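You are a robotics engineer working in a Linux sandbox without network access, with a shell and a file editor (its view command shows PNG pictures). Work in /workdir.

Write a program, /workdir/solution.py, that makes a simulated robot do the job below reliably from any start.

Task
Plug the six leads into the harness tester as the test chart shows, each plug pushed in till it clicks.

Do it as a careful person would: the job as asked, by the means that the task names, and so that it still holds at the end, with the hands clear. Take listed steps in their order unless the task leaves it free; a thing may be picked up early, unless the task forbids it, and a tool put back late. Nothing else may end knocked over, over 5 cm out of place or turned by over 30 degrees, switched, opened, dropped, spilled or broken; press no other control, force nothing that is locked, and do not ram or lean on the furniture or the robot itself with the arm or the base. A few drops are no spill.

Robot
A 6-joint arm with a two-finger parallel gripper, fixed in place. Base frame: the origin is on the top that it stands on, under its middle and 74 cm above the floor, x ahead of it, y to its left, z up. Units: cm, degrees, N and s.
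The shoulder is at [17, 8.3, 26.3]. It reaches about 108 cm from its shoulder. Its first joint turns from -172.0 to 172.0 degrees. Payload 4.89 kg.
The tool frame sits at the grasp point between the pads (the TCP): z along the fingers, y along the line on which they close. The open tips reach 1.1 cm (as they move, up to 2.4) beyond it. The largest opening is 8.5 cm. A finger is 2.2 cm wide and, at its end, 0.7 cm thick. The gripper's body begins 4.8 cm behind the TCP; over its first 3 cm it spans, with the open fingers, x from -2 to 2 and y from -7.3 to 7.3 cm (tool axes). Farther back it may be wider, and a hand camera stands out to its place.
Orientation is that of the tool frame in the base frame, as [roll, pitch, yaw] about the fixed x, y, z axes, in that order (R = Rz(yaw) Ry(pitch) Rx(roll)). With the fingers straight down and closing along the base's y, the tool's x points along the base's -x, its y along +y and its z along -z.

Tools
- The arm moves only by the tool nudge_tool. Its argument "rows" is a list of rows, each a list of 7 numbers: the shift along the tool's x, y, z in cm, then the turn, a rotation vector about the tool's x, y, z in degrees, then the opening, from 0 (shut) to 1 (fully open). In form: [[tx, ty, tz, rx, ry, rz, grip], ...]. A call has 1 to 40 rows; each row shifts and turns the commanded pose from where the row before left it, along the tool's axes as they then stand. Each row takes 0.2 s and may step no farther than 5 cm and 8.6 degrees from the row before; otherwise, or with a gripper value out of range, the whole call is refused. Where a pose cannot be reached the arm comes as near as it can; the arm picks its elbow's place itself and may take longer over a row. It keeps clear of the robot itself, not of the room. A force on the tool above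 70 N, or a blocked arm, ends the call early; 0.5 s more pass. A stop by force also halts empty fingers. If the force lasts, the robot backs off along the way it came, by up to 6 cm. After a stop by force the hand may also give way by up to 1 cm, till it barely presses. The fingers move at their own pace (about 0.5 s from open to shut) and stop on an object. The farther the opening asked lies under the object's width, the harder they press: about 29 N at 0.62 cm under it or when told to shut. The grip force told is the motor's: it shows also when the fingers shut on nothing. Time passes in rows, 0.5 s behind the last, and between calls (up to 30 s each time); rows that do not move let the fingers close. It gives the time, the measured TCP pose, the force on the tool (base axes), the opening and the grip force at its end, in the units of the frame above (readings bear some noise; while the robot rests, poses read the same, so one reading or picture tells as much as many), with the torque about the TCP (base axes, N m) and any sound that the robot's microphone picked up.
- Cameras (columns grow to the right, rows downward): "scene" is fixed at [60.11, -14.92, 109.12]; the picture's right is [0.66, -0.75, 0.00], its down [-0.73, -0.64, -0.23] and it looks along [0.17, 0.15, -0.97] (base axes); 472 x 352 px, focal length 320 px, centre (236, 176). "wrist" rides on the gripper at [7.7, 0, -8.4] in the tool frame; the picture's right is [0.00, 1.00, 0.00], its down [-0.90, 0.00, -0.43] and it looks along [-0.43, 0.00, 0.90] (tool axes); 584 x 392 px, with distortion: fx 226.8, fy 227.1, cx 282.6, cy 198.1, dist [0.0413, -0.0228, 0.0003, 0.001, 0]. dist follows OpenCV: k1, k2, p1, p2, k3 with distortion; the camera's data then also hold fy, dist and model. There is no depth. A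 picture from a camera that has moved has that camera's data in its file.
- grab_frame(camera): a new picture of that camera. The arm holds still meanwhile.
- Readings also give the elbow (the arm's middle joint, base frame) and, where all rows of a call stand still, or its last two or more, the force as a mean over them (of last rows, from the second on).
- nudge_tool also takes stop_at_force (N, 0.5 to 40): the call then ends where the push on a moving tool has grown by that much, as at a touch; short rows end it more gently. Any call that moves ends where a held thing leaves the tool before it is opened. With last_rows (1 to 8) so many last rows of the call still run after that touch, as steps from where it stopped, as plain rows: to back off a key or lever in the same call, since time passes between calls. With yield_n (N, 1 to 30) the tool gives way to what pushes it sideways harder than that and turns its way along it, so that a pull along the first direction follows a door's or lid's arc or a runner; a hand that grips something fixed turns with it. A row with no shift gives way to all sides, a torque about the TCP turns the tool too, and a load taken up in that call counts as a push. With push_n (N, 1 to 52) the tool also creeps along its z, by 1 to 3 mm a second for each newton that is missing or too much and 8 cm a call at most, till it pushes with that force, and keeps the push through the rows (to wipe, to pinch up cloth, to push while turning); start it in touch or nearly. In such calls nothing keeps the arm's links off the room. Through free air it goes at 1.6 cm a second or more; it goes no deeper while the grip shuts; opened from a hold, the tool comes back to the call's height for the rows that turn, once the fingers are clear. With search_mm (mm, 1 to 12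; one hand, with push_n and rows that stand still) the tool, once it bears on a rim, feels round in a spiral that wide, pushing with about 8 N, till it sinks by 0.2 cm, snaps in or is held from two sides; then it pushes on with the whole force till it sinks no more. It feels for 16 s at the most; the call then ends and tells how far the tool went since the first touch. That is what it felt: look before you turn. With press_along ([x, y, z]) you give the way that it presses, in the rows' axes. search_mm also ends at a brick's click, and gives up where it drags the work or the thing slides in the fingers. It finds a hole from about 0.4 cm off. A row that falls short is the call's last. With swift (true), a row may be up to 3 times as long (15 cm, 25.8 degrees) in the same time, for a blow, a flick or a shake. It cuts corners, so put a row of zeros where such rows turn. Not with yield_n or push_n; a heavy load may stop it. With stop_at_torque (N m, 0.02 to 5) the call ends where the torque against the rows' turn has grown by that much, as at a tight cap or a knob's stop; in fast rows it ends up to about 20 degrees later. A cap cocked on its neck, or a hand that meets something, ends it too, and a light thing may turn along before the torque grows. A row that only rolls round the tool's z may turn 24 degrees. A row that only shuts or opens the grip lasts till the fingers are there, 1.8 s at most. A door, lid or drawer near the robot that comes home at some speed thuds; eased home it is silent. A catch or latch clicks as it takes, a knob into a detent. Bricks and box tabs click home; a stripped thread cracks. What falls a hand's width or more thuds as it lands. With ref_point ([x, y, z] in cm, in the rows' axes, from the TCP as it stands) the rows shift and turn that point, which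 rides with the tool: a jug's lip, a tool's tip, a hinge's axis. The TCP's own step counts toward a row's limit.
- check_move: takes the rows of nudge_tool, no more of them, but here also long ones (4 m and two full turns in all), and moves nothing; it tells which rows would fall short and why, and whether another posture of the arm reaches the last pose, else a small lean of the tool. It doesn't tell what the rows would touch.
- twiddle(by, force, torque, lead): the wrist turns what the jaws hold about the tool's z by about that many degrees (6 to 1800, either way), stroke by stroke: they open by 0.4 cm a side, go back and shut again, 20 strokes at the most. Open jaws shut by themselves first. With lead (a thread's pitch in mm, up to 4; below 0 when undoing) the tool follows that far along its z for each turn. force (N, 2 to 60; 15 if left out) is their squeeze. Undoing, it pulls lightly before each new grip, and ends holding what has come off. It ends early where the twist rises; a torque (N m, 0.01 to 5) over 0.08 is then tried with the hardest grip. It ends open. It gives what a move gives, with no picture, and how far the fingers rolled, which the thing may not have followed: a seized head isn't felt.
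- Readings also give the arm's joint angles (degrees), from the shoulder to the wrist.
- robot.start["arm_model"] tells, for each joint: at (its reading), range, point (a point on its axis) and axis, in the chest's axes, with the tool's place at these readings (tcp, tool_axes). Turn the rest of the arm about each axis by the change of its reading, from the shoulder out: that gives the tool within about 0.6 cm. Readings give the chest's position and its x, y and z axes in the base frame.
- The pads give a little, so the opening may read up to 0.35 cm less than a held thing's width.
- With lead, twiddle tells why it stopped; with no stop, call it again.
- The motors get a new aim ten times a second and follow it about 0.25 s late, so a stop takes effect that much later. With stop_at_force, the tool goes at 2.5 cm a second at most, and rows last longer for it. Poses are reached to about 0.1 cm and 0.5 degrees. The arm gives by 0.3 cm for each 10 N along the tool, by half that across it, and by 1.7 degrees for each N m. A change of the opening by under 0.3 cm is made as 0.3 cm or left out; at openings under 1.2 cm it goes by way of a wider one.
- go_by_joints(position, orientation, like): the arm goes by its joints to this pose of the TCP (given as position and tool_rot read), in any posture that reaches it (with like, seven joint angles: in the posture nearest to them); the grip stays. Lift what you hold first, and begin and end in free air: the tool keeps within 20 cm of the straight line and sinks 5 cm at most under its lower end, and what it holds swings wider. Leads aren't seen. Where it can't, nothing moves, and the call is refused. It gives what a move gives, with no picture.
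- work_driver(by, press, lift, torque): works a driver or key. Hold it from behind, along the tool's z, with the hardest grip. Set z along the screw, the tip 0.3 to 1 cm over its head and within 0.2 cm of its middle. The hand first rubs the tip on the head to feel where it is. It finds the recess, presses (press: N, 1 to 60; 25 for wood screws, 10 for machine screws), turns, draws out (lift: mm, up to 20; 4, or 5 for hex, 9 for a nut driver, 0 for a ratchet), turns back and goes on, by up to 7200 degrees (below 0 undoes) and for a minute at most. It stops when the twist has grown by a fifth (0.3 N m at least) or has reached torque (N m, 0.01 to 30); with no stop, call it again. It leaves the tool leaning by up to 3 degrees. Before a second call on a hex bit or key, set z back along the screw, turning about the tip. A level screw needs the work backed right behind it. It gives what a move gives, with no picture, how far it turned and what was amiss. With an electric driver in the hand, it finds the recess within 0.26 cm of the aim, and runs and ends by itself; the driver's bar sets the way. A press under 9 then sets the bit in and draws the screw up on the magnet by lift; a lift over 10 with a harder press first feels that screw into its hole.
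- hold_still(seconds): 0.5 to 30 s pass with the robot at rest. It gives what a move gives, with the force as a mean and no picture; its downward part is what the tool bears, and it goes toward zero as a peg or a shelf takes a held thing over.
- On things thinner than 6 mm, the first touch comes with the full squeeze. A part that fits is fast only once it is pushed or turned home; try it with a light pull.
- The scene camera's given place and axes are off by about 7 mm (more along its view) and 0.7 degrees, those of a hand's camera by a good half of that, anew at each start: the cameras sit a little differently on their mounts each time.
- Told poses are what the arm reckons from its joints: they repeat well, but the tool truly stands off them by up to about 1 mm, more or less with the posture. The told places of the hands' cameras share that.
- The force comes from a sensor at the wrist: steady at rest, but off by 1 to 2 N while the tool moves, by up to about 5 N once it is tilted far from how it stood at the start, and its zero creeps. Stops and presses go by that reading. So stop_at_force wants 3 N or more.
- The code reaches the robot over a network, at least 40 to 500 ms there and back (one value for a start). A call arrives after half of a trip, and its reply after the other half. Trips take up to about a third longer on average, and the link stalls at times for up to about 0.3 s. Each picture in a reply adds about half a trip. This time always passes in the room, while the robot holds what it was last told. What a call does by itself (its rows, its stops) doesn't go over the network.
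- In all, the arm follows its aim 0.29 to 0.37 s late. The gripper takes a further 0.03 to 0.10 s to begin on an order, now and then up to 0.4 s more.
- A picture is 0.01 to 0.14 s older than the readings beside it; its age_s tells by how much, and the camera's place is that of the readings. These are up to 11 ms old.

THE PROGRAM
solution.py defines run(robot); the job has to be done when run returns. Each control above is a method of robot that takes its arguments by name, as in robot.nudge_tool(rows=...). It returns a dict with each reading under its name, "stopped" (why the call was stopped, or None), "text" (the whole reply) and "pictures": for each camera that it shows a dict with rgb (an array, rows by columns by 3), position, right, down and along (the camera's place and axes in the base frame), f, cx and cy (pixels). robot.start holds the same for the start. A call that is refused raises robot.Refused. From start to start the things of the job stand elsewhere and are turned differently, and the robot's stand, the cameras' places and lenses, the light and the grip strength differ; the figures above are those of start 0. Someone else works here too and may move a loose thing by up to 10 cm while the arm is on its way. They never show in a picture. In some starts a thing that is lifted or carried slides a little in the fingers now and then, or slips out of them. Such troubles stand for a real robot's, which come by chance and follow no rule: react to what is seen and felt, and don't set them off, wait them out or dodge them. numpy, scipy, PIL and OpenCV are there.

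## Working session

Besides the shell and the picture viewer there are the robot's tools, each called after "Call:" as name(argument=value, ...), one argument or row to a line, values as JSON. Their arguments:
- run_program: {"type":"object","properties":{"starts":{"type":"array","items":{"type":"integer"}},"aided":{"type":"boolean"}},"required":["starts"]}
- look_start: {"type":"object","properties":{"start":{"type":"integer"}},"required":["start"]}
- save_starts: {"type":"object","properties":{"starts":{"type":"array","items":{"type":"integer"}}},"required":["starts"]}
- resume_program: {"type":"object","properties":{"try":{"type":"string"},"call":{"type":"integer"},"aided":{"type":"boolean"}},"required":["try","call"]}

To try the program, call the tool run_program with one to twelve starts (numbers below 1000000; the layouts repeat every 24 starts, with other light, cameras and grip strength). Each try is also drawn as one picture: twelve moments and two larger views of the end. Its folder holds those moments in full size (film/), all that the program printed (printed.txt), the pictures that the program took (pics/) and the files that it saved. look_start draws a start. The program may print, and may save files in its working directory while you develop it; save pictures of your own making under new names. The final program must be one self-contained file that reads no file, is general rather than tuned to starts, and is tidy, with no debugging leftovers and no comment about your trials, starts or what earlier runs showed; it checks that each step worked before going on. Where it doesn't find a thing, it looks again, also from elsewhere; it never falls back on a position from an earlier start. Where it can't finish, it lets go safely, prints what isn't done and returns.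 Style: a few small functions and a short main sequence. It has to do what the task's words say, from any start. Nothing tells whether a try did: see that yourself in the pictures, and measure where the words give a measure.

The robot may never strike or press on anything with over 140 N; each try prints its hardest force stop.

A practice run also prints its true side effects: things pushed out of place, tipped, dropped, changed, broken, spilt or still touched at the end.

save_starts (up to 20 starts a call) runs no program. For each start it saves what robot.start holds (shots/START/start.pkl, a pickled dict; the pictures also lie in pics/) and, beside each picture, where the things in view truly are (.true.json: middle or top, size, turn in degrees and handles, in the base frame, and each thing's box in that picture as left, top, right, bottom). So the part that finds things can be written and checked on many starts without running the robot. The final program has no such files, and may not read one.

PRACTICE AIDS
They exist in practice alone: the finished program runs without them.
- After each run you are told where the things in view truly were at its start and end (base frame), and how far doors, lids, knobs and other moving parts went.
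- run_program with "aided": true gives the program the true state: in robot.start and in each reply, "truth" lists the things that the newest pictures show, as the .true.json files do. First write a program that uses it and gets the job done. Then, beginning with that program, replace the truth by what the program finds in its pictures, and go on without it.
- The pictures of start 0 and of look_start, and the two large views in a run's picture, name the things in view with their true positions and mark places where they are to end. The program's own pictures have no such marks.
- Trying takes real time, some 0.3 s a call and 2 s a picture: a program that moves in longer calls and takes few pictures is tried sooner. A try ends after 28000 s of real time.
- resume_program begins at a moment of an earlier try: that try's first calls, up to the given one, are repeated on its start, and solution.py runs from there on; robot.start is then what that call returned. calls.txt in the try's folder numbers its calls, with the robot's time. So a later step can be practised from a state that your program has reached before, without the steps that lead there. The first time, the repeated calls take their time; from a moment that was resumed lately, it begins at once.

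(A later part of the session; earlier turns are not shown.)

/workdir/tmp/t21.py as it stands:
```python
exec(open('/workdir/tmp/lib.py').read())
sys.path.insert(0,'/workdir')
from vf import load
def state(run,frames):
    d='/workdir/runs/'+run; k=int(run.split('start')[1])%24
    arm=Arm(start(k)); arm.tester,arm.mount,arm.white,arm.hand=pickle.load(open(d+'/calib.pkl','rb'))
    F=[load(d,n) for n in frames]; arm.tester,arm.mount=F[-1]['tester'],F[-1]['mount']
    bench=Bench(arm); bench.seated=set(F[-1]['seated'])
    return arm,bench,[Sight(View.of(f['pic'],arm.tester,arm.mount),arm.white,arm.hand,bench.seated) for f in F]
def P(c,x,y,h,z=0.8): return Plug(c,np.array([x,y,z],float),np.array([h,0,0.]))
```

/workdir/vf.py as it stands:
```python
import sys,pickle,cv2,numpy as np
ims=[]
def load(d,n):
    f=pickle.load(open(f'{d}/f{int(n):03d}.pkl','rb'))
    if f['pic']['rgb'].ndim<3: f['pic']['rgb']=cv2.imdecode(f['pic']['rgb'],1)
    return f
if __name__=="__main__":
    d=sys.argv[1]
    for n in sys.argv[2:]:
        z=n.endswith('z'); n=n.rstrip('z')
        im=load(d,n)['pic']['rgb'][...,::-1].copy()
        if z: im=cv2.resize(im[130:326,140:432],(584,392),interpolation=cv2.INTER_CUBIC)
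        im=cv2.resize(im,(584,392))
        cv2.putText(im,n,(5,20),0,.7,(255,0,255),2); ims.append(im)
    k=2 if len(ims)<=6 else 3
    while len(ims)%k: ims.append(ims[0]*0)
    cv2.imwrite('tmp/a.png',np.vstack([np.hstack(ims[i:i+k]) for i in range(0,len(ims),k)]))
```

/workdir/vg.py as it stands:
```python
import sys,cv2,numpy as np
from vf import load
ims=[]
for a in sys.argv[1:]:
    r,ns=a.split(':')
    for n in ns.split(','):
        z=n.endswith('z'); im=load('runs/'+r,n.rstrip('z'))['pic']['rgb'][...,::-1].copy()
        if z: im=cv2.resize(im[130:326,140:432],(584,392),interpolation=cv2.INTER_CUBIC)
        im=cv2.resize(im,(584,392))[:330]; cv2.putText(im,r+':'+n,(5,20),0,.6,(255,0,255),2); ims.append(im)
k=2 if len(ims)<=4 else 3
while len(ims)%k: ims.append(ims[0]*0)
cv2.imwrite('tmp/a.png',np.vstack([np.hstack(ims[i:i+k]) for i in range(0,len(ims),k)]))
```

```bash
cd /workdir && sed -n 68,150p runs/056_start543/log.txt | cut -c1-150 | grep -v 'hold\|aside\| out '
```

```text
[c313 f98 t659 w811] ORDER ora0.0 red0.8 whi0.2 blu0.0
[c313 f98 t659 w811] LEAD orange
[c319 f101 t671 w821] plug orange B6 [-4.33 -5.65  0.8 ] [-8.7  0.   0. ] 0.74 0.49 TRUE d[-0.05  0.15  0.  ] yaw -8 tilt 90 z [0.0, 1.6]
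[c323 f101 t680 w826] grasp [-8.7  0.  47. ] 2.75 run-up 0 0.49 1.92 True
[c327 f102 t684 w831] regrip [-7.  0.  0.] 1.89
[c330 f103 t690 w840] caught p[-4.58 -7.77  6.54] a[-6.7 -0.1 46.5] F[ 0.3 -1.8 -1.6] T[-0.02  0.01 -0.06] w1.89 []
[c330 f103 t690 w840] failed the orange plug did not get to B6
[c330 f103 t690 w840] lay down [-4.3 -5.6  0.8] [-7.  0.  0.] 0
[c331 f103 t690 w846]    ['heard: pop']
[c332 f103 t698 w850] TROUBLE the orange plug did not get to B6
[c339 f105 t708 w856] socket A5 None TRUE d[ 3.22 -3.97 -3.85] yaw -5 tilt 90 z [0.0, 1.6]
[c343 f107 t712 w859] socket B6 None TRUE d[-28.98  -3.97  -3.85] yaw -5 tilt 90 z [0.0, 1.6]
[c347 f109 t718 w864] socket A1 None TRUE d[ 31.52 -18.57  -3.85] yaw 13 tilt 90 z [0.0, 1.6]
[c347 f109 t718 w864] socket A2 None TRUE d[-10.78 -10.37  -3.85] yaw -29 tilt 90 z [0.0, 1.6]
[c349 f110 t720 w865] socket A3 -0.04 TRUE d[-0.08  0.23 -0.05] yaw 180 tilt 90 z [3.8, 5.4]
[c349 f110 t720 w865] socket A4 None TRUE d[ -7.88 -14.47  -3.85] yaw -9 tilt 90 z [0.0, 1.6]
[c351 f111 t721 w866] socket A5 None TRUE d[ 3.22 -3.97 -3.85] yaw -5 tilt 90 z [0.0, 1.6]
[c351 f111 t721 w866] socket A6 None 
[c353 f112 t723 w868] socket B1 None TRUE d[-34.58 -10.37  -3.85] yaw -29 tilt 90 z [0.0, 1.6]
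[c353 f112 t723 w868] socket B2 None TRUE d[  3.42 -16.87  -3.85] yaw 17 tilt 90 z [0.0, 1.6]
[c355 f113 t724 w869] socket B3 -0.04 TRUE d[-11.18  -5.17  -3.15] yaw -36 tilt 67 z [-0.4, 3.4]
[c355 f113 t724 w869] socket B4 0.02 TRUE d[-0.08  0.23 -0.05] yaw 180 tilt 89 z [3.8, 5.5]
[c357 f114 t726 w871] socket B5 None TRUE d[-40.08 -14.47  -3.85] yaw -9 tilt 90 z [0.0, 1.6]
[c357 f114 t726 w871] socket B6 None TRUE d[-28.98  -3.97  -3.85] yaw -5 tilt 90 z [0.0, 1.6]
[c363 f117 t733 w881] plug orange B6 [-4.43 -5.54  0.8 ] [-5.2  0.   0. ] 0.83 0.14 TRUE d[-0.05  0.15  0.  ] yaw -5 tilt 90 z [0.0, 1.6]
[c367 f117 t742 w886] grasp [-5.2  0.  47. ] 2.75 run-up 0 0.14 1.92 True
[c377 f119 t792 w949] push B6 (0, 0, 0) [ 0.02  0.83 -0.13] 1.92 ['snap'] True [-5.1 -0.5  0. ]
[c384 f119 t807 w957] tamp B6 [] p[24.39 -4.61  6.09] a
[c393 f122 t818 w967] plug orange A5 [-3.15 -3.75  0.8 ] [48.  0.  0.] 0.85 0.15 TRUE d[-0.04  0.16  0.  ] yaw 48 tilt 90 z [0.0, 1.6]
[c397 f122 t828 w970] grasp [48.  0. 40.] 2.75 run-up 0 0.15 1.89 True
[c404 f124 t853 w996] push A5 (0, 0, 0) [-0.03  0.88  0.02] 1.89 ['snap'] True [-0.  0.  0.]
[c416 f129 t868 w1011] {'red': [(7, -20, 13), (11, -18, 17)], 'blue': [(-31, -12, -28), (-36, -9, -28)], 'white': [(-20, -16, -9), (-26, -15, -8)], 'b
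[c416 f129 t868 w1011] ORDER bla0.0 red1.5 whi0.2 blu0.0
[c416 f129 t868 w1011] LEAD black
[c422 f132 t880 w1023] plug black A6 [ 6.9  -6.62  1.5 ] [ 73.6  17.  -29.1] 0.85 1.27 
[c426 f134 t886 w1051] pull black nose 1.44 0.8 [] [ 6.2 -6.9  4. ] [ 74. -15.  11.] lift 0.3 by [-3.  -2.5]
[c430 f134 t903 w1056] pinch 1.71
[c431 f134 t905 w1059] pull stopped p[ 5.19 -7.74  4.16] a[80.7 -4.1 10.7] F[-0.3  0.   0.2] T[-0.01 -0.04  0.  ] w1.67 []
[c441 f137 t919 w1074] plug black A6 [ 5.93 -7.28  1.41] [ 75.1   0.  -24.1] 0.86 0.2 
[c445 f137 t930 w1078] grasp [75.1  0.  -2.1] 2.75 run-up 0 0.2 1.61 True
[c458 f142 t950 w1098] plug black A6 [ 5.48 -7.23  1.68] [ 68.3   0.  -31.4] 0.82 0.24 
[c462 f142 t961 w1101] grasp [68.3  0.   0.6] 2.75 run-up 0 0.24 1.61 True
[c483 f151 t991 w1131] plug black A6 [ 5.27 -7.34  1.62] [58.4  0.  -3. ] 0.51 0.85 
[c487 f151 t1003 w1134] grasp [58.4  0.  19. ] 2.75 run-up 0 0.85 1.61 True
[c516 f164 t1046 w1168] plug black A6 [ 5.32 -7.33  1.88] [ 53.5   0.  -32.8] 0.65 0.13 
[c520 f164 t1058 w1171] grasp [53.5  0.  -0.8] 2.75 run-up 0 0.13 1.64 True
[c541 f173 t1087 w1196] plug black A6 [ 5.5 -7.4  1.7] [48.3 -0.  -1.8] 0.44 1.18 
[c549 f175 t1108 w1212] grasp [48.3  0.  20.2] 2.75 run-up 0 1.18 1.61 True
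[c578 f188 t1152 w1251] plug black A6 [ 5.43 -7.23  1.85] [ 89.3 -23.6 -16.9] 0.42 1.24 
[c582 f188 t1164 w1256] grasp [ 89.3 -23.6  -6.9] 2.75 run-up 0 1.24 2.29 True
[c585 f188 t1168 w1258] regrip [ 89. -10. -17.] 1.61
[c588 f188 t1173 w1263] regrip [ 89. -38. -17.] 2.45
[c591 f188 t1177 w1268] regrip [ 89. -52. -17.] 0.0
[c593 f188 t1180 w1273] TROUBLE the black plug is not between the fingers
[c599 f190 t1193 w1281] socket A6 None 
[c623 f202 t1229 w1306] plug black A6 [ 5.73 -6.27  1.6 ] [ 62.8   0.  -25.9] 0.83 0.14 
[c627 f202 t1240 w1309] grasp [62.8  0.  14.1] 2.75 run-up 0 0.14 1.64 True
```

```bash
cd /workdir && cat tmp/flat.py; python tmp/flat.py 056_start519:12 056_start519:17 056_start519:42 056_start519:69 056_start519:91 056_start519:172; sed -n 1,18p runs/056_start519/log.txt | cut -c1-260
```

```text
# flattened montage of surveys: RUN:lastframe ...
exec(open('/workdir/tmp/t21.py').read())
ims=[]
for a in sys.argv[1:]:
    run,n=a.split(':'); n=int(n)
    arm,bench,sights=state(run,[str(i) for i in range(n-4,n+1)])
    xs,ys=np.arange(-42,42,0.13),np.arange(0,-38,-0.13)
    X,Y=np.meshgrid(xs,ys)
    w=np.array([s.view.flatten(np.float32(~arm.hand),xs,ys,0.3)/np.hypot(np.hypot(X-s.view.place[0],Y-s.view.place[1]),20) for s in sights]).argmax(0)
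    rgb=np.choose(w[...,None],[s.view.flatten(s.view.picture['rgb'],xs,ys,0.3) for s in sights]).copy()
    cv2.putText(rgb,a,(5,25),0,.7,(255,0,255),2)
    ims.append(rgb)
while len(ims)%3: ims.append(ims[0]*0)
cv2.imwrite('/workdir/tmp/a.png',np.vstack([np.hstack(ims[i:i+3]) for i in range(0,len(ims),3)])[...,::-1])
[c31 f12 t40 w59] OVER [('black', 'yellow'), ('yellow', 'black')] [('yellow', array([ 28., -27.,   3.]), np.float64(0.77)), ('yellow', array([ 28., -27.,   3.]), np.float64(0.66)), ('black', array([ 29., -24.,   3.]), np.float64(0.85)), ('black', array([ 28., 
[c35 f12 t58 w68] LIFT yellow [ 27.5 -27.    2.7] [-86.   0.  25.] 0.66 0.36
[c37 f12 t75 w91] lane [-17.9 -28.    3. ] [55  0 25] 0.36
[c53 f17 t126 w151] OVER [] []
[c63 f22 t141 w199] {'red': [(10, -6, 9), (4, -7, 8)], 'blue': [(-36, -9, -28), (-31, -12, -28)], 'yellow': [(-6, -12, -7), (-7, -9, -37)], 'white': [(-18, -8, -13), (-23, -6, -13)], 'orange': [(-11, -5, -6), (-5, -6, 0)], 'black': [(21, -4, 2), (16, -6, 29)]}
[c63 f22 t141 w199] ORDER bla0.0 ora2.9<yel yel3.3<ora red1.7(drag [ 13. -21.]) whi0.4(drag [-19. -15.]) blu0.0
[c68 f22 t162 w207] hook end False p[-25.11 -35.01   2.65] a[ -8.    0.2 -12.2] F[ 0.2  0.1 -0.1] T[0.   0.03 0.02] w3.4 [] [-25.2 -35.1   2.6]
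[c81 f27 t179 w250] {'red': [(10, -6, 9), (4, -7, 8)], 'blue': [(-31, -12, -28), (-36, -9, -28)], 'yellow': [(-6, -12, -13), (-7, -9, -37)], 'white': [(-20, -16, -8), (-26, -15, -7)], 'orange': [(-5, -6, 0), (-11, -5, -6)], 'black': [(21, -4, 3), (16, -6, 29)]
[c81 f27 t179 w250] ORDER bla0.0 yel0.3 ora4.2<yel red1.7(drag [ 13. -21.]) whi0.2 blu0.0
[c87 f27 t203 w261] hook end False p[ 15.14 -42.18   2.19] a[ 14.    0.2 -11.8] F[-0.2  0.1 -0.3] T[-0.03 -0.01  0.01] w3.4 [] [ 15.1 -42.2   2.2]
[c100 f32 t219 w316] {'red': [(13, -19, 13), (7, -20, 15)], 'blue': [(-36, -9, -28), (-31, -12, -28)], 'yellow': [(-7, -9, -37), (-6, -12, -12)], 'white': [(-20, -16, -8), (-26, -15, -7)], 'orange': [(-11, -5, -7), (-5, -6, -1)], 'black': [(22, -4, 2), (17, -6
[c100 f32 t219 w316] ORDER bla0.0 ora2.9<yel yel3.3<ora red1.4(drag [ 14. -23.]) whi0.2 blu0.0
[c105 f32 t242 w327] hook end False p[ 15.93 -43.18   2.18] a[ 14.8   0.1 -11.9] F[ 0.   0.  -0.7] T[0.   0.   0.01] w3.44 [] [ 15.9 -43.3   2.2]
[c118 f37 t258 w373] {'red': [(13, -20, 15), (7, -20, 16)], 'blue': [(-31, -12, -28), (-36, -9, -28)], 'yellow': [(-6, -12, -8), (-7, -9, -36)], 'white': [(-20, -16, -9), (-26, -15, -8)], 'orange': [(-11, -5, -6), (-5, -6, 0)], 'black': [(21, -4, 4), (16, -6, 
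[c118 f37 t258 w373] ORDER bla0.0 ora2.9<yel yel3.2<ora red1.6(drag [ 14. -24.]) whi0.2 blu0.0
[c123 f37 t281 w381] hook end False p[ 15.29 -43.92   2.19] a[ 12.1   0.  -11.9] F[ 0.1 -0.2 -0.4] T[0.01 0.03 0.04] w3.4 [] [ 15.4 -43.9   2.2]
[c136 f42 t298 w429] {'red': [(14, -21, 16), (7, -21, 17)], 'blue': [(-36, -9, -28), (-31, -12, -28)], 'yellow': [(-6, -12, -11), (-7, -9, -36)], 'white': [(-20, -16, -8), (-26, -15, -7)], 'orange': [(-11, -5, -6), (-5, -6, 0)], 'black': [(21, -4, 4), (17, -6,
[c136 f42 t298 w429] ORDER bla0.0 ora2.9<yel yel3.3<ora red1.9 whi0.2 blu0.0
```

View /workdir/tmp/a.png

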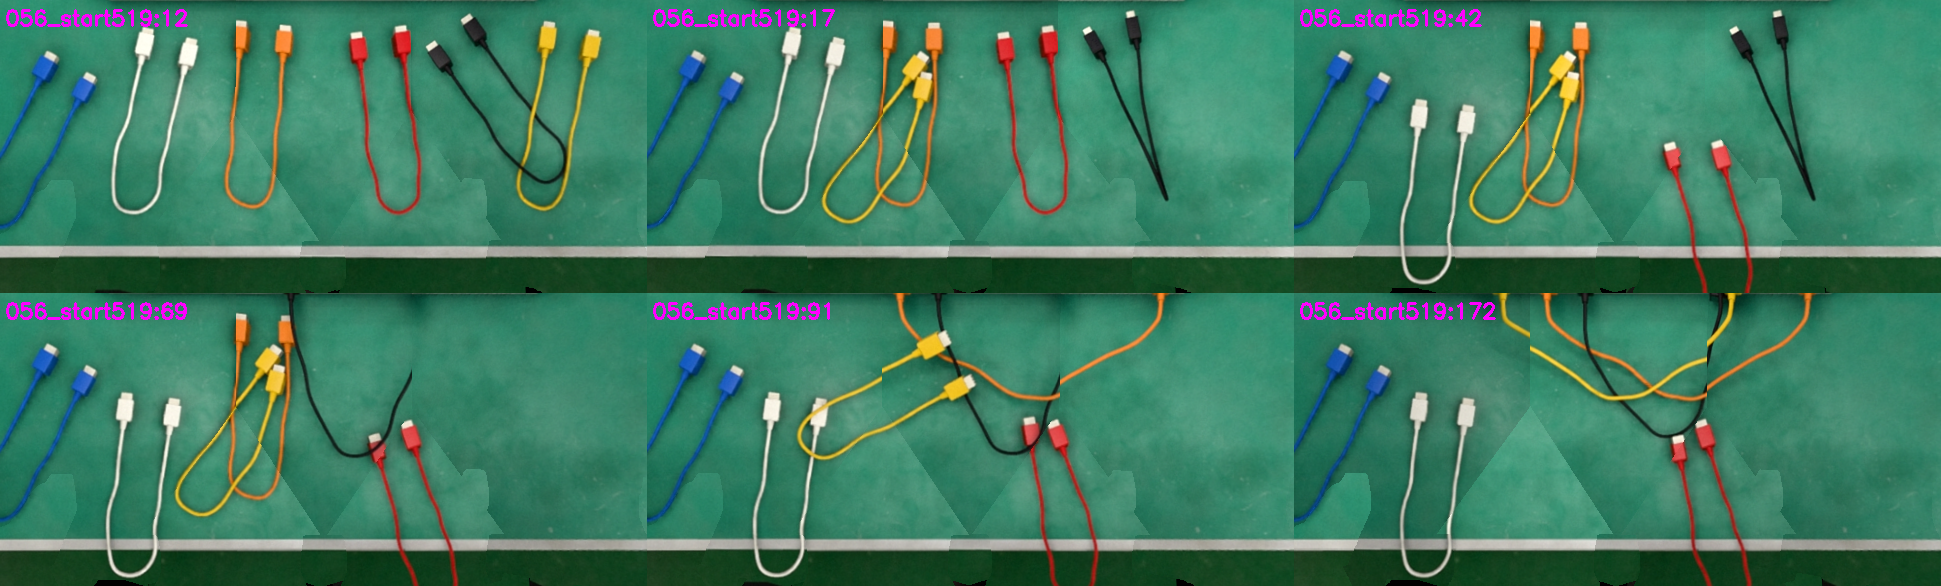

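```bash
cd /workdir && sed -n 125,175p runs/056_start543/log.txt | cut -c1-130; sed -n 126,160p runs/056_start519/log.txt | cut -c1-130 | grep -v 'aside\| out '; sed -n 520,560p p5_handle.py
```

```text
[c458 f142 t950 w1098] plug black A6 [ 5.48 -7.23  1.68] [ 68.3   0.  -31.4] 0.82 0.24 
[c462 f142 t961 w1101] grasp [68.3  0.   0.6] 2.75 run-up 0 0.24 1.61 True
[c463 f143 t961 w1102] hold 1.61 slid -0.03 turned -1.6 0.37 69 TRUE d[-0.04  0.07  0.11] yaw -20 tilt 58 z [-0.3, 3.8]
[c463 f143 t961 w1102] out [(0.0, 0, 0), (0.0, 0, 0)]
[c483 f151 t991 w1131] plug black A6 [ 5.27 -7.34  1.62] [58.4  0.  -3. ] 0.51 0.85 
[c487 f151 t1003 w1134] grasp [58.4  0.  19. ] 2.75 run-up 0 0.85 1.61 True
[c488 f152 t1003 w1135] hold 1.61 slid -0.01 turned -1.5 0.48 59 TRUE d[-0.1  0.1  0.5] yaw -33 tilt 50 z [-0.3, 4.2]
[c488 f152 t1003 w1135] out [(0.0, 0, 0), (0.0, 0, 0)]
[c516 f164 t1046 w1168] plug black A6 [ 5.32 -7.33  1.88] [ 53.5   0.  -32.8] 0.65 0.13 
[c520 f164 t1058 w1171] grasp [53.5  0.  -0.8] 2.75 run-up 0 0.13 1.64 True
[c521 f165 t1058 w1172] hold 1.64 slid -0.06 turned -1.8 0.4 54 TRUE d[-0.04  0.09  0.13] yaw -37 tilt 48 z [-0.2, 4.3]
[c521 f165 t1058 w1172] out [(0.0, 0, 0), (0.0, 0, 0)]
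[c541 f173 t1087 w1196] plug black A6 [ 5.5 -7.4  1.7] [48.3 -0.  -1.8] 0.44 1.18 
[c549 f175 t1108 w1212] grasp [48.3  0.  20.2] 2.75 run-up 0 1.18 1.61 True
[c550 f176 t1108 w1213] hold 1.61 slid 0.02 turned 0.0 0.48 49 TRUE d[-0.23  0.2   0.31] yaw -42 tilt 47 z [-0.3, 4.3]
[c550 f176 t1108 w1213] out [(0.0, 0, 0), (0.0, 0, 0)]
[c578 f188 t1152 w1251] plug black A6 [ 5.43 -7.23  1.85] [ 89.3 -23.6 -16.9] 0.42 1.24 
[c582 f188 t1164 w1256] grasp [ 89.3 -23.6  -6.9] 2.75 run-up 0 1.24 2.29 True
[c585 f188 t1168 w1258] regrip [ 89. -10. -17.] 1.61
[c588 f188 t1173 w1263] regrip [ 89. -38. -17.] 2.45
[c591 f188 t1177 w1268] regrip [ 89. -52. -17.] 0.0
[c593 f188 t1180 w1273] TROUBLE the black plug is not between the fingers
[c599 f190 t1193 w1281] socket A6 None 
[c623 f202 t1229 w1306] plug black A6 [ 5.73 -6.27  1.6 ] [ 62.8   0.  -25.9] 0.83 0.14 
[c627 f202 t1240 w1309] grasp [62.8  0.  14.1] 2.75 run-up 0 0.14 1.64 True
[c628 f203 t1240 w1310] hold 1.64 slid -0.0 turned -1.4 0.72 63 TRUE d[-0.1   0.08 -0.08] yaw -24 tilt 68 z [-0.3, 3.3]
[c628 f203 t1240 w1310] aside -0.04 -0.08
[c628 f203 t1240 w1310] out [(0.0, 0, 0), (0.0, 0, 0)]
[c655 f215 t1282 w1338] plug black A6 [ 5.25 -6.32  1.89] [ 57.9   0.  -31.7] 0.7 0.1 
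[c659 f215 t1294 w1341] grasp [57.9  0.   8.3] 2.75 run-up 0 0.1 1.61 True
[c660 f216 t1294 w1342] hold 1.61 slid -0.02 turned -1.7 0.56 58 TRUE d[-0.1   0.05  0.08] yaw -33 tilt 53 z [-0.3, 4.0]
[c660 f216 t1294 w1342] out [(0.0, 0, 0), (0.0, 0, 0)]
[c687 f228 t1337 w1370] plug black A6 [ 5.61 -6.45  1.86] [ 52.6  -0.  -22.4] 0.55 0.55 
[c691 f228 t1348 w1373] grasp [52.6  0.   9.6] 2.75 run-up 0 0.55 1.64 True
[c692 f229 t1348 w1373] hold 1.64 slid -0.01 turned -0.9 0.45 52 TRUE d[-0.15  0.14  0.13] yaw -38 tilt 46 z [-0.3, 4.3]
[c692 f229 t1348 w1373] out [(0.0, 0, 0), (0.0, 0, 0)]
[c719 f241 t1393 w1402] plug black A6 [ 5.93 -6.46  2.2 ] [ 52.   -0.  -22.5] 0.52 0.62 
[c723 f241 t1403 w1405] grasp [52.   0.  -0.5] 2.75 run-up 0 0.62 1.61 True
[c724 f242 t1403 w1406] hold 1.61 slid 0.04 turned -2.0 0.28 52 TRUE d[-0.05  0.08 -0.12] yaw -40 tilt 45 z [-0.3, 4.4]
[c726 f242 t1406 w1407] TROUBLE the black plug is not in its place between the fingers
[c732 f244 t1415 w1411] socket A6 None 
[c756 f256 t1449 w1434] plug black A6 [ 5.98 -6.48  1.75] [47.8 -0.  -0.9] 0.44 1.33 
[c760 f258 t1456 w1443] pull black  2.42 0.7 [] [  7.9 -11.6   4.4] [12.  0. 25.] lift 0.7 by [ -1.7 -10. ]
[c764 f258 t1468 w1448] pinch 0.28
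[c765 f258 t1472 w1452] pull stopped p[  7.26 -15.08   4.97] a[27.5  0.2 25.1] F[0.  1.9 0.1] T[-0.03  0.01  0.03] w0.28 []
[c775 f261 t1484 w1466] plug black A6 [ 3.83 -9.59  1.71] [-10.7  -0.  -32.1] 0.93 0.45 
[c780 f261 t1495 w1471] grasp [-10.7   0.    7.9] 2.75 run-up 2 0.45 1.95 True
[c781 f262 t1495 w1472] hold 1.95 slid 0.04 turned 0.7 0.66 -11 TRUE d[-0.03  0.45  0.18] yaw -12 tilt 45 z [-0.3, 4.2]
[c781 f262 t1495 w1472] out [(0.37, 0, 0), (0.06, 0, 2)]
[c786 f263 t1518 w1498] hold 1.92 slid 0.12 turned 0.3 0.79 0 
[c786 f263 t1518 w1498] aside 0.02 -0.08
[c492 f132 t1038 w1166] plug yellow B4 [12.94 -5.15  0.96] [-45.6   0.   -5.3] 0.88 0.74 TRUE d[ 0.04  0.05 -0.06] yaw 135 tilt 85
[c496 f132 t1048 w1171] grasp [-45.6   0.   34.7] 2.75 run-up 0 0.74 1.93 True
[c497 f133 t1048 w1172] hold 1.93 slid 0.03 turned 0.8 0.83 -46 TRUE d[-0.03  0.13  0.02] yaw 136 tilt 86 z [-0.1, 1.9]
[c499 f133 t1049 w1186]    ['heard: pop']
[c501 f134 t1064 w1196] failed another lead is between the fingers with the yellow plug
[c501 f134 t1064 w1196] lay down [13.  -5.1  1. ] [-45.   0.  -5.] 0
[c503 f134 t1076 w1214] TROUBLE another lead is between the fingers with the yellow plug
[c510 f136 t1086 w1220] socket B4 None TRUE d[-3.32 -3.78 -3.85] yaw 134 tilt 90 z [0.0, 1.6]
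[c514 f138 t1091 w1223] socket A1 None TRUE d[ 32.98 -17.68  -3.85] yaw 6 tilt 90 z [0.0, 1.6]
[c514 f138 t1091 w1223] socket A2 None TRUE d[-10.72 -10.57  -3.85] yaw -29 tilt 90 z [0.0, 1.6]
[c516 f139 t1093 w1225] socket A3 0.02 TRUE d[-0.02  0.03 -0.05] yaw 180 tilt 90 z [3.8, 5.4]
[c516 f139 t1093 w1225] socket A4 None TRUE d[ -7.92 -14.67  -3.85] yaw -9 tilt 90 z [0.0, 1.6]
[c518 f140 t1095 w1226] socket A5 -0.04 TRUE d[-0.02  0.03 -0.05] yaw -0 tilt 90 z [3.8, 5.4]
[c518 f140 t1095 w1226] socket A6 0.08 TRUE d[-0.02 -0.07 -0.15] yaw -1 tilt 94 z [3.5, 5.4]
[c520 f141 t1096 w1227] socket B1 None TRUE d[-34.52 -10.57  -3.85] yaw -29 tilt 90 z [0.0, 1.6]
[c520 f141 t1096 w1227] socket B2 None 
[c522 f142 t1098 w1228] socket B3 None TRUE d[ 0.78 -0.78 -3.15] yaw -24 tilt 67 z [-0.4, 3.4]
[c522 f142 t1098 w1228] socket B4 None TRUE d[-3.32 -3.78 -3.85] yaw 134 tilt 90 z [0.0, 1.6]
[c524 f143 t1100 w1229] socket B5 None TRUE d[-40.12 -14.67  -3.85] yaw -9 tilt 90 z [0.0, 1.6]
[c524 f143 t1100 w1229] socket B6 0.02 TRUE d[-0.02  0.02 -0.05] yaw -0 tilt 90 z [3.8, 5.4]
[c530 f146 t1106 w1238] plug yellow B4 [12.8  -5.18  0.8 ] [-46.2   0.    0. ] 0.89 0.31 TRUE d[-0.02 -0.02  0.  ] yaw 134 tilt 90
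[c535 f146 t1118 w1245] grasp [-46.2   0.   32. ] 2.75 run-up -2.3 0.31 1.88 True
[c536 f147 t1118 w1247] hold 1.88 slid 0.12 turned -0.3 0.63 -46 TRUE d[ 0.26  0.4  -0.16] yaw 134 tilt 89 z [0.0, 1.7]
[c540 f148 t1138 w1277] failed another lead is between the fingers with the yellow plug
[c540 f148 t1138 w1277] lay down [11.4 -6.5  0.8] [-47.   0.   0.] 0
[c542 f148 t1150 w1295] TROUBLE another lead is between the fingers with the yellow plug
[c549 f150 t1161 w1303] socket B4 None TRUE d[-4.52 -4.88 -3.85] yaw 133 tilt 90 z [0.0, 1.6]
[c555 f153 t1166 w1311] plug yellow B4 [11.52 -6.33  0.8 ] [-46.9   0.    0. ] 0.87 0.31 TRUE d[0.06 0.04 0.  ] yaw 133 tilt 90 z 
[c564 f155 t1194 w1334] grasp [-46.9   0.   32. ] 2.75 run-up -2.3 0.31 1.88 True
[c565 f156 t1194 w1335] hold 1.88 slid -0.01 turned -0.5 0.38 -47 TRUE d[ 0.27  0.46 -0.08] yaw 133 tilt 90 z [0.0, 1.6]
[c570 f157 t1216 w1367] failed another lead is between the fingers with the yellow plug
    """Lay a held plug on a free spot; one that lay on its side is rolled on the way."""
    options = [(cost + 2 * bench.strains(grasp.plug.place, spot.place), spot)
               for cost, spot in free_spots(bench, grasp.plug, sights, socket)]
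    spots = [spot for _, spot in sorted(options, key=cost_of)]
    roll = bench.chance.choice((-30, 30)) if bench.arm.reply["grip_width"] < 1.78 else 0
    lay_down(bench, grasp, [*spots[:2], grasp.plug], roll)
    let_go(bench)


def insert(bench, grasp, sights, socket):
    """Take a plug, carry it to its socket and push it home. One held amiss is set aside, and one that fails put back."""
    grasp = slide_out(bench, pick_up(bench, grasp), sights)
    bench.landings.pop()
    if not (grasp.is_direct and grasp.nose_room() > 1.05 and -0.12 < bench.arm.reply["grip_width"] - PLUG_WIDTH < 0.2):
        return set_aside(bench, grasp, sights, socket)
    try:
        carry(bench, grasp, socket)
        grasp = check_hold(bench, grasp)
        clicked = push_home(bench, grasp, socket)
    except Trouble as trouble:
        log("failed", trouble)
        lay_down(bench, grasp, [grasp.plug])
        raise
    let_go(bench)
    if not clicked:
        return reseat(bench, socket)
    bench.seated.add(socket)
    if abs(grasp.carried(*bench.arm.pose()).angles[0]) > 2:
        tamp(bench, socket)


# ---------------------------------------------------------------- plugs that stick in their sockets

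def grasp_in_socket(bench, socket, gap, from_behind=False):
    """A grasp on a plug that stands so far out of its socket: on its sides, or behind its shoulders."""
    for roll, tilt in itertools.product((0, -3.5, 3.5, -7, 7, -9, 9), (32, 42, 22)):
        plug = Plug(COLOUR_OF[socket], socket_place(socket) + [0, SEATED_Y - gap, 0], np.array([0.0, roll, 0.0]))
        behind = {"front": BODY[0, 1], "lift": LYING_Z - 2 * PAD_HALF * np.sin(np.radians(tilt))}
        grasp = plug_grasp(plug, tilt, **behind if from_behind else {})
        if bench.can_take(grasp, ignore_seated=True) and bench.arm.in_reach(grasp.place + [0, 1.5, 0], grasp.angles):
            return grasp
```

```bash
cd /workdir && cat p4_bench.py
```

```text
# ---------------------------------------------------------------- getting about and looking

def lattice(box, counts):
    return np.array(list(itertools.product(*(np.linspace(*side, count) for side, count in zip(box, counts)))))


def both_sides(points):
    return np.vstack([points, points * [1, -1, 1]])


def raised(pose, height):
    return pose[0] + height * UP, pose[1]


def socket_span(colour):
    return np.linalg.norm(np.subtract(*map(socket_place, CHART[colour])))


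def slack(colour, place):
    """How much cable is to spare when a lead runs from one of its sockets by way of some place to the other."""
    return CABLE_LENGTH - sum(np.linalg.norm(place - socket_place(name) + [0, 4, 0]) for name in CHART[colour])


@functools.lru_cache
def hand_points(opening):
    """Points that fill the fingers, their links, the gripper's body and the camera, in the tool frame."""
    gap = opening / 2
    tip = TIP - 1.3 * (opening / FULL_OPEN) ** 2.5
    boxes = (((-1.1, 1.1), (gap, gap + 0.75), (0.5, tip)), ((-1.1, 1.1), (gap, gap + 1.3), (-2.7, 0.5)),
             ((-1.9, 1.9), (0, min(gap + 3.2, 7.3)), (-4.8, -2.7)), ((-2, 2), (0, min(gap + 4.8, 7.3)), (-7.8, -4.8)),
             ((-4, 4), (0, 6), (-22, -7.8)), ((4, 10.2), (0, 2.5), (-12, -6.5)))
    return both_sides(np.vstack([lattice(box, (3, 4, 4)) for box in boxes]))


class Bench:
    """The work place: what is plugged in, where the hand may go, and what the camera finds."""

    def __init__(self, arm):
        self.arm = arm
        self.seated = set()
        self.last_seen = {}
        self.loose = {}
        self.mirages = []
        self.landings = []
        self.chance = np.random.default_rng(0)
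        self.hub = {name: arm.reply[reading] for name, reading in
                    (("position", "position"), ("orientation", "tool_rot"), ("like", "joint angles"))}

    def open_sockets(self, colour):
        return [name for name in CHART[colour] if name not in self.seated]

    def loops_around(self, place):
        """The finished leads that hang around a place or close by it."""
        return [colour for colour, (left, right) in CHART.items() if not self.open_sockets(colour)
                and slack(colour, place) > -2.5 and socket_place(left)[0] - 2 < place[0] < socket_place(right)[0] + 2]

    def strains(self, start, end):
        """Whether a move would draw taut a finished lead that hangs around its start."""
        return any(slack(colour, end) < min(slack(colour, start) - 0.3, 1.0) for colour in self.loops_around(start))

    def would_loop(self, plug, place):
        """Whether moving a plug to some place takes it up to or across its lead's other plug, loose or seated."""
        seats = [(socket_place(name)[0], side) for name, side in zip(CHART[plug.colour], (1, -1)) if name in self.seated]
        if any(side * (place[0] - x) < min(side * (plug.place[0] - x), 2.0) for x, side in seats):
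            return True
        sides = [(np.array([plug.place, place]) - other.place) @ other.axes[:, 0] for other in self.loose.get(plug.colour, ())
                 if 1.6 < np.linalg.norm(other.place - plug.place) < 14]
        return any(after * np.sign(before) < min(abs(before), 3.5) for before, after in sides)

    def is_free(self, place, angles, opening, ignore_seated=False):
        """Whether the hand reaches this pose, clear of the robot, the bench, the tester, its chart and seated plugs."""
        points = place + hand_points(opening) @ hand_axes(angles).T
        if not self.arm.in_reach(place, angles) or np.hypot(*self.arm.from_shoulder(points).T[:2]).min() < BASE_ROOM:
            return False
        boxes = [((-CASE_HALF - 0.6, -0.4, 0), (CASE_HALF + 0.6, 25, CASE_TOP + 0.6)), ((-18, 8, 0), (18, 25, 60))]
        boxes += [(socket_place(name) - [half, length, half], socket_place(name) + [half, 0, half])
                  for name in self.seated for half, length in ((1.2, 2.9), (0.8, 5.3)) if not ignore_seated]
        return points[:, 2].min() > 0 and not any(((points > low) & (points < high)).all(1).any() for low, high in boxes)

    def is_open_way(self, path, opening, ignore_seated=False):
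        """Whether the hand is free all along a path of poses."""
        return all(self.is_free(*pose, opening, ignore_seated) for pose in in_steps(path, 2.0, 10.0)[1:])

    def can_take(self, grasp, ignore_seated=False):
        way = grasp.way_in()
        return self.is_free(*way[0], grasp.opening) and self.is_open_way(way, grasp.opening, ignore_seated)

    def times_tried(self, grasp):
        """How often the fingertips have come down in vain about where and how they would for this grasp."""
        tips, across = grasp.landing()
        return sum(np.linalg.norm(tips - old[0]) < 1.2 and abs(across @ old[1]) > 0.985 for old in self.landings)

    def travel(self, goal, opening):
        """Bring the empty hand to a pose above everything on the bench."""
        arm, start = self.arm, self.arm.pose()
        arm.opening = opening
        for between in ([], [HUB], [raised(start, 8), HUB], [raised(start, 8), HUB, raised(goal, 8)]):
            if self.is_open_way([start, *between, goal], opening):
                return arm.move(*between, goal)
        raise Trouble("there is no way to a pose")

    def go_home(self):
        """Bring the hand back to the hub; from an awkward posture, by the joints."""
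        try:
            self.travel(HUB, FULL_OPEN)
        except Trouble:
            self.arm.shift(8 * UP, force=15)
            self.arm.reply = self.arm.call("go_by_joints", **self.hub)

    def look_from(self, camera, at_sockets=False):
        """A sight straight down from this camera place, or from the nearest one that the arm reaches."""
        inward = np.array([-camera[0], -18 - camera[1], 0]) / max(np.hypot(camera[0], 18 + camera[1]), 1)
        for step in range(0, 30, 2):
            for angles in ((0, 0, 25), (0, -15, 25), (0, 15, 25), (0, 0, 40)):
                pose = camera + step * inward - hand_axes(angles) @ CAMERA, angles
                if self.is_free(*pose, FULL_OPEN):
                    self.travel(pose, FULL_OPEN)
                    return Sight(self.arm.look(), self.arm.white, self.arm.hand, () if at_sockets else self.seated)
        raise Trouble("there is no place to look from")

    def loose_plugs(self, colour, finds):
        """The likeliest of some finds, as many as the lead has loose plugs, and noted for the next search."""
        def belief(plug):
            return plug.match - 0.15 * sum(np.linalg.norm(plug.place - place) < 2 for place in self.mirages)

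        plugs = self.loose[colour] = sorted(distinct(finds), key=belief, reverse=True)[:len(self.open_sockets(colour))]
        if plugs:
            self.last_seen[colour] = np.mean([plug.place for plug in plugs], axis=0)
        return plugs, len(plugs) == len(self.open_sockets(colour)) and belief(plugs[-1]) > 0.68

    def find(self, colour):
        """The loose plugs of one colour; looks from place to place till it is sure of all of them or has been to all."""
        near, finds = self.last_seen.get(colour, HUB[0]), []
        first = (near[0], min(near[1] - 3, -8), 27)
        for camera in [first] + sorted(SURVEY, key=lambda camera: abs(camera[0] - first[0])):
            finds += find_plugs(self.look_from(np.array(camera, float)), colour)
            plugs, sure = self.loose_plugs(colour, finds)
            if sure:
                break
        return plugs

    def survey(self, colours):
        """The loose plugs that a sweep along the bench shows, by colour, and its sights."""
        side = 1 if self.arm.pose()[0][0] < 0 else -1
        sights = [self.look_from(np.array(camera, float)) for camera in sorted(SURVEY[:5])[::side]]
        return {colour: self.loose_plugs(colour, sum((find_plugs(sight, colour) for sight in sights), []))[0]
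                for colour in colours}, sights

    def inspect(self, rough):
        """Measure a plug from both of its sides; gives the plug and the two sights."""
        across = turn("z", rough.angles[0])[:, 0]
        above = np.array([rough.place[0], min(rough.place[1] - 2, -4.5 - 6.5 * abs(across[1])), 20.0])
        sights = [self.look_from(above + side * 6.5 * across) for side in (1, -1)]
        plug = measure_plug(sights, rough)
        if plug.match < 0.6:
            self.mirages.append(rough.place)
        if plug.match < 0.35:
            raise Trouble(f"the {plug.colour} plug is no longer there")
        return plug, sights

    def look_behind(self, plug):
        """Two wide sights of the bench behind a plug and toward the front."""
        behind = plug.points([0, -8, 0])
        middle = np.array([0.85 * behind[0], (behind[1] - 20) / 2, 26.0])
        return [self.look_from(middle + [side, 0, 0]) for side in (-5, 5)]

    def look_at_sockets(self, names):
        """By socket, how far the plug that sticks in it stands out and askew; empty ones are left out."""
        sights, gaps, skews = {}, {}, {}
        for name in sorted(names, key=lambda name: socket_place(name)[0]):
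            stations = sorted(sorted((-28, -18, -9, 0, 9, 18, 28), key=lambda x: abs(x - socket_place(name)[0]))[:2])
            for x in stations:
                sights[x] = sights.get(x) or self.look_from(np.array([x, -2.5, 19.0]), at_sockets=True)
            pair = [sights[x] for x in stations]
            gap = socket_gap(pair, name)
            log("socket", name, gap and round(gap, 2), truth_near(self, Plug(COLOUR_OF[name], socket_place(name) + [0, SEATED_Y, 0], np.zeros(3))))
            if gap is not None:
                gaps[name], skews[name] = gap, socket_skew(pair, name)
        return gaps, skews
```

```bash
cd /workdir && cat tmp/t27.py; grep -n 'def clutter' -A22 p3_see.py; grep -h 'LIFT\|lane' runs/056_*/log.txt | cut -c1-120; python vg.py 056_start519:188,189,190,191,198,199
```

```text
exec(open('/workdir/tmp/t21.py').read())
for run,n in (('055_start443',13),('055_start419',12),('055_start423',12),('055_start392',12),('055_start418',12),('055_start412',12),('054_start410',12),('054_start415',12),('053_start0',12)):
    arm,bench,sights=state(run,[str(i) for i in range(n-4,n+1)])
    found={c:bench.loose_plugs(c,sum((find_plugs(s,c) for s in sights),[]))[0] for c in CHART}
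    gs=bend_pinches(bench,found,sights)
    if not gs: print(run,'none'); continue
    g=gs[0]
    top=next(t for t in [(np.array([sh*g.place[0],-15,HANG_Z]),g.angles) for sh in (1,.7,.3)] if bench.is_open_way([raised(g.pose,1),t],1.0))
    arm.pose=lambda: top
    t0=time.time(); p=next(lanes(bench,g,sights))
    print(run,g.plug.colour,g.place.round(),g.angles.round(),'->',p[1][0].round(),p[-1][0].round(),p[0][1],round(time.time()-t0,1))
243:def clutter(sights, points, but=None):
244-    """The share of the points at which something may be, other than the lead of one colour."""
245-    bare = np.max([s.shows("bench", points) + (s.shows(f"about {but}", points) if but else 0) for s in sights], axis=0)
246-    return np.mean(np.max([s.shows("clutter", points) for s in sights], axis=0) * np.clip(1 - bare, 0, 1))
247-
248-
249-def course(sights, plug):
250-    """Close points along a plug and the near half of its cable."""
251-    line = [plug.points([0, y, 0]) for y in (1.2, -1.0)] + [point for point, _, _ in trace_cable(sights, plug, 20)]
252-    return np.concatenate([np.linspace(*pair, 10) for pair in zip(line, line[1:])])
253-
254-
255-def is_upper(sights, at, lines):
256-    """Whether the first of two crossing lines of points keeps its colour better than the second."""
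257-    view = max(sights, key=lambda s: s.shows("shown", at[None])[0] / np.linalg.norm(at - s.view.place)).view
258-    image, usual, close = np.float32(view.picture["rgb"]), [], []
259-    for line in lines:
260-        pixels, apart = np.float32(view.pixels(line)), np.linalg.norm(line - at, axis=1)
261-        tones = cv2.remap(image, pixels[None], None, cv2.INTER_LINEAR)[0]
262-        usual.append(np.median(tones[apart < 2.5], axis=0))
263-        close.append(tones[apart < 0.7] - usual[-1])
264-    return (close[0] @ (usual[1] - usual[0])).max() < (close[1] @ (usual[0] - usual[1])).max()
265-
[c35 f12 t67 w74] LIFT red [ 14.5 -23.5   2.5] [-84.   0.  45.] 0.57 0.33
[c37 f12 t83 w95] lane [ 12.7 -28.    3. ] [-70   0  25] 0.33
[c35 f12 t56 w73] LIFT white [ -5.1 -31.8   2.5] [13.  0.  5.] 0.72 0.31
[c37 f12 t74 w98] lane [-13. -28.   3.] [90  0  5] 0.31
[c35 f12 t55 w75] LIFT red [ 17.7 -29.    2.5] [-10.   0.   5.] 0.72 0.37
[c37 f12 t72 w98] lane [  4. -28.   3.] [90  0  5] 0.37
[c35 f12 t63 w72] LIFT yellow [ 17.2 -29.4   2.5] [38.  0.  5.] 0.64 0.37
[c37 f12 t80 w95] lane [-25. -28.   3.] [90  0  5] 0.37
[c35 f12 t55 w77] LIFT red [  9.4 -27.8   2.7] [-87.   0.  25.] 0.62 0.32
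[c37 f12 t71 w95] lane [  8. -28.   3.] [-90   0  25] 0.32
[c35 f12 t56 w73] LIFT orange [  5.6 -29.4   2.5] [11.  0.  5.] 0.66 0.37
[c37 f12 t72 w101] lane [ -9. -28.   3.] [90  0  5] 0.37
[c35 f12 t61 w61] LIFT yellow [ 17.1 -32.5   2.5] [-13.   0.  45.] 1.22 0.29
[c37 f12 t78 w85] lane [ 25.7 -28.    3. ] [-70   0  25] 0.29
[c35 f12 t53 w66] LIFT yellow [ 27.6 -27.    2.7] [-82.   0.  25.] 0.63 0.34
[c37 f12 t69 w91] lane [-17.9 -28.    3. ] [55  0 25] 0.34
[c35 f12 t57 w73] LIFT yellow [ 17.4 -31.5   2.5] [7. 0. 5.] 0.93 0.41
[c37 f12 t74 w93] lane [ 20. -28.   3.] [ 90   0 -15] 0.41
[c35 f12 t58 w68] LIFT yellow [ 27.5 -27.    2.7] [-86.   0.  25.] 0.66 0.36
[c37 f12 t75 w91] lane [-17.9 -28.    3. ] [55  0 25] 0.36
[c35 f12 t62 w47] LIFT yellow [ 17.3 -31.5   2.5] [7. 0. 5.] 0.94 0.36
[c37 f12 t79 w75] lane [ 20. -28.   3.] [ 90   0 -15] 0.36
[c35 f12 t58 w74] LIFT yellow [ 27.7 -26.9   2.7] [-84.   0.  25.] 0.6 0.31
[c37 f12 t74 w92] lane [-17.9 -28.    3. ] [55  0 25] 0.31
```

```bash
cd /workdir && cat vg.py | head -30; ls -t tmp/*.png *.png 2>/dev/null | head -3
```

```text
import sys,cv2,numpy as np
from vf import load
ims=[]
for a in sys.argv[1:]:
    r,ns=a.split(':')
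    for n in ns.split(','):
        z=n.endswith('z'); im=load('runs/'+r,n.rstrip('z'))['pic']['rgb'][...,::-1].copy()
        if z: im=cv2.resize(im[130:326,140:432],(584,392),interpolation=cv2.INTER_CUBIC)
        im=cv2.resize(im,(584,392))[:330]; cv2.putText(im,r+':'+n,(5,20),0,.6,(255,0,255),2); ims.append(im)
k=2 if len(ims)<=4 else 3
while len(ims)%k: ims.append(ims[0]*0)
cv2.imwrite('tmp/a.png',np.vstack([np.hstack(ims[i:i+k]) for i in range(0,len(ims),k)]))
tmp/a.png
tmp/b.png
tmp/m1.png
```

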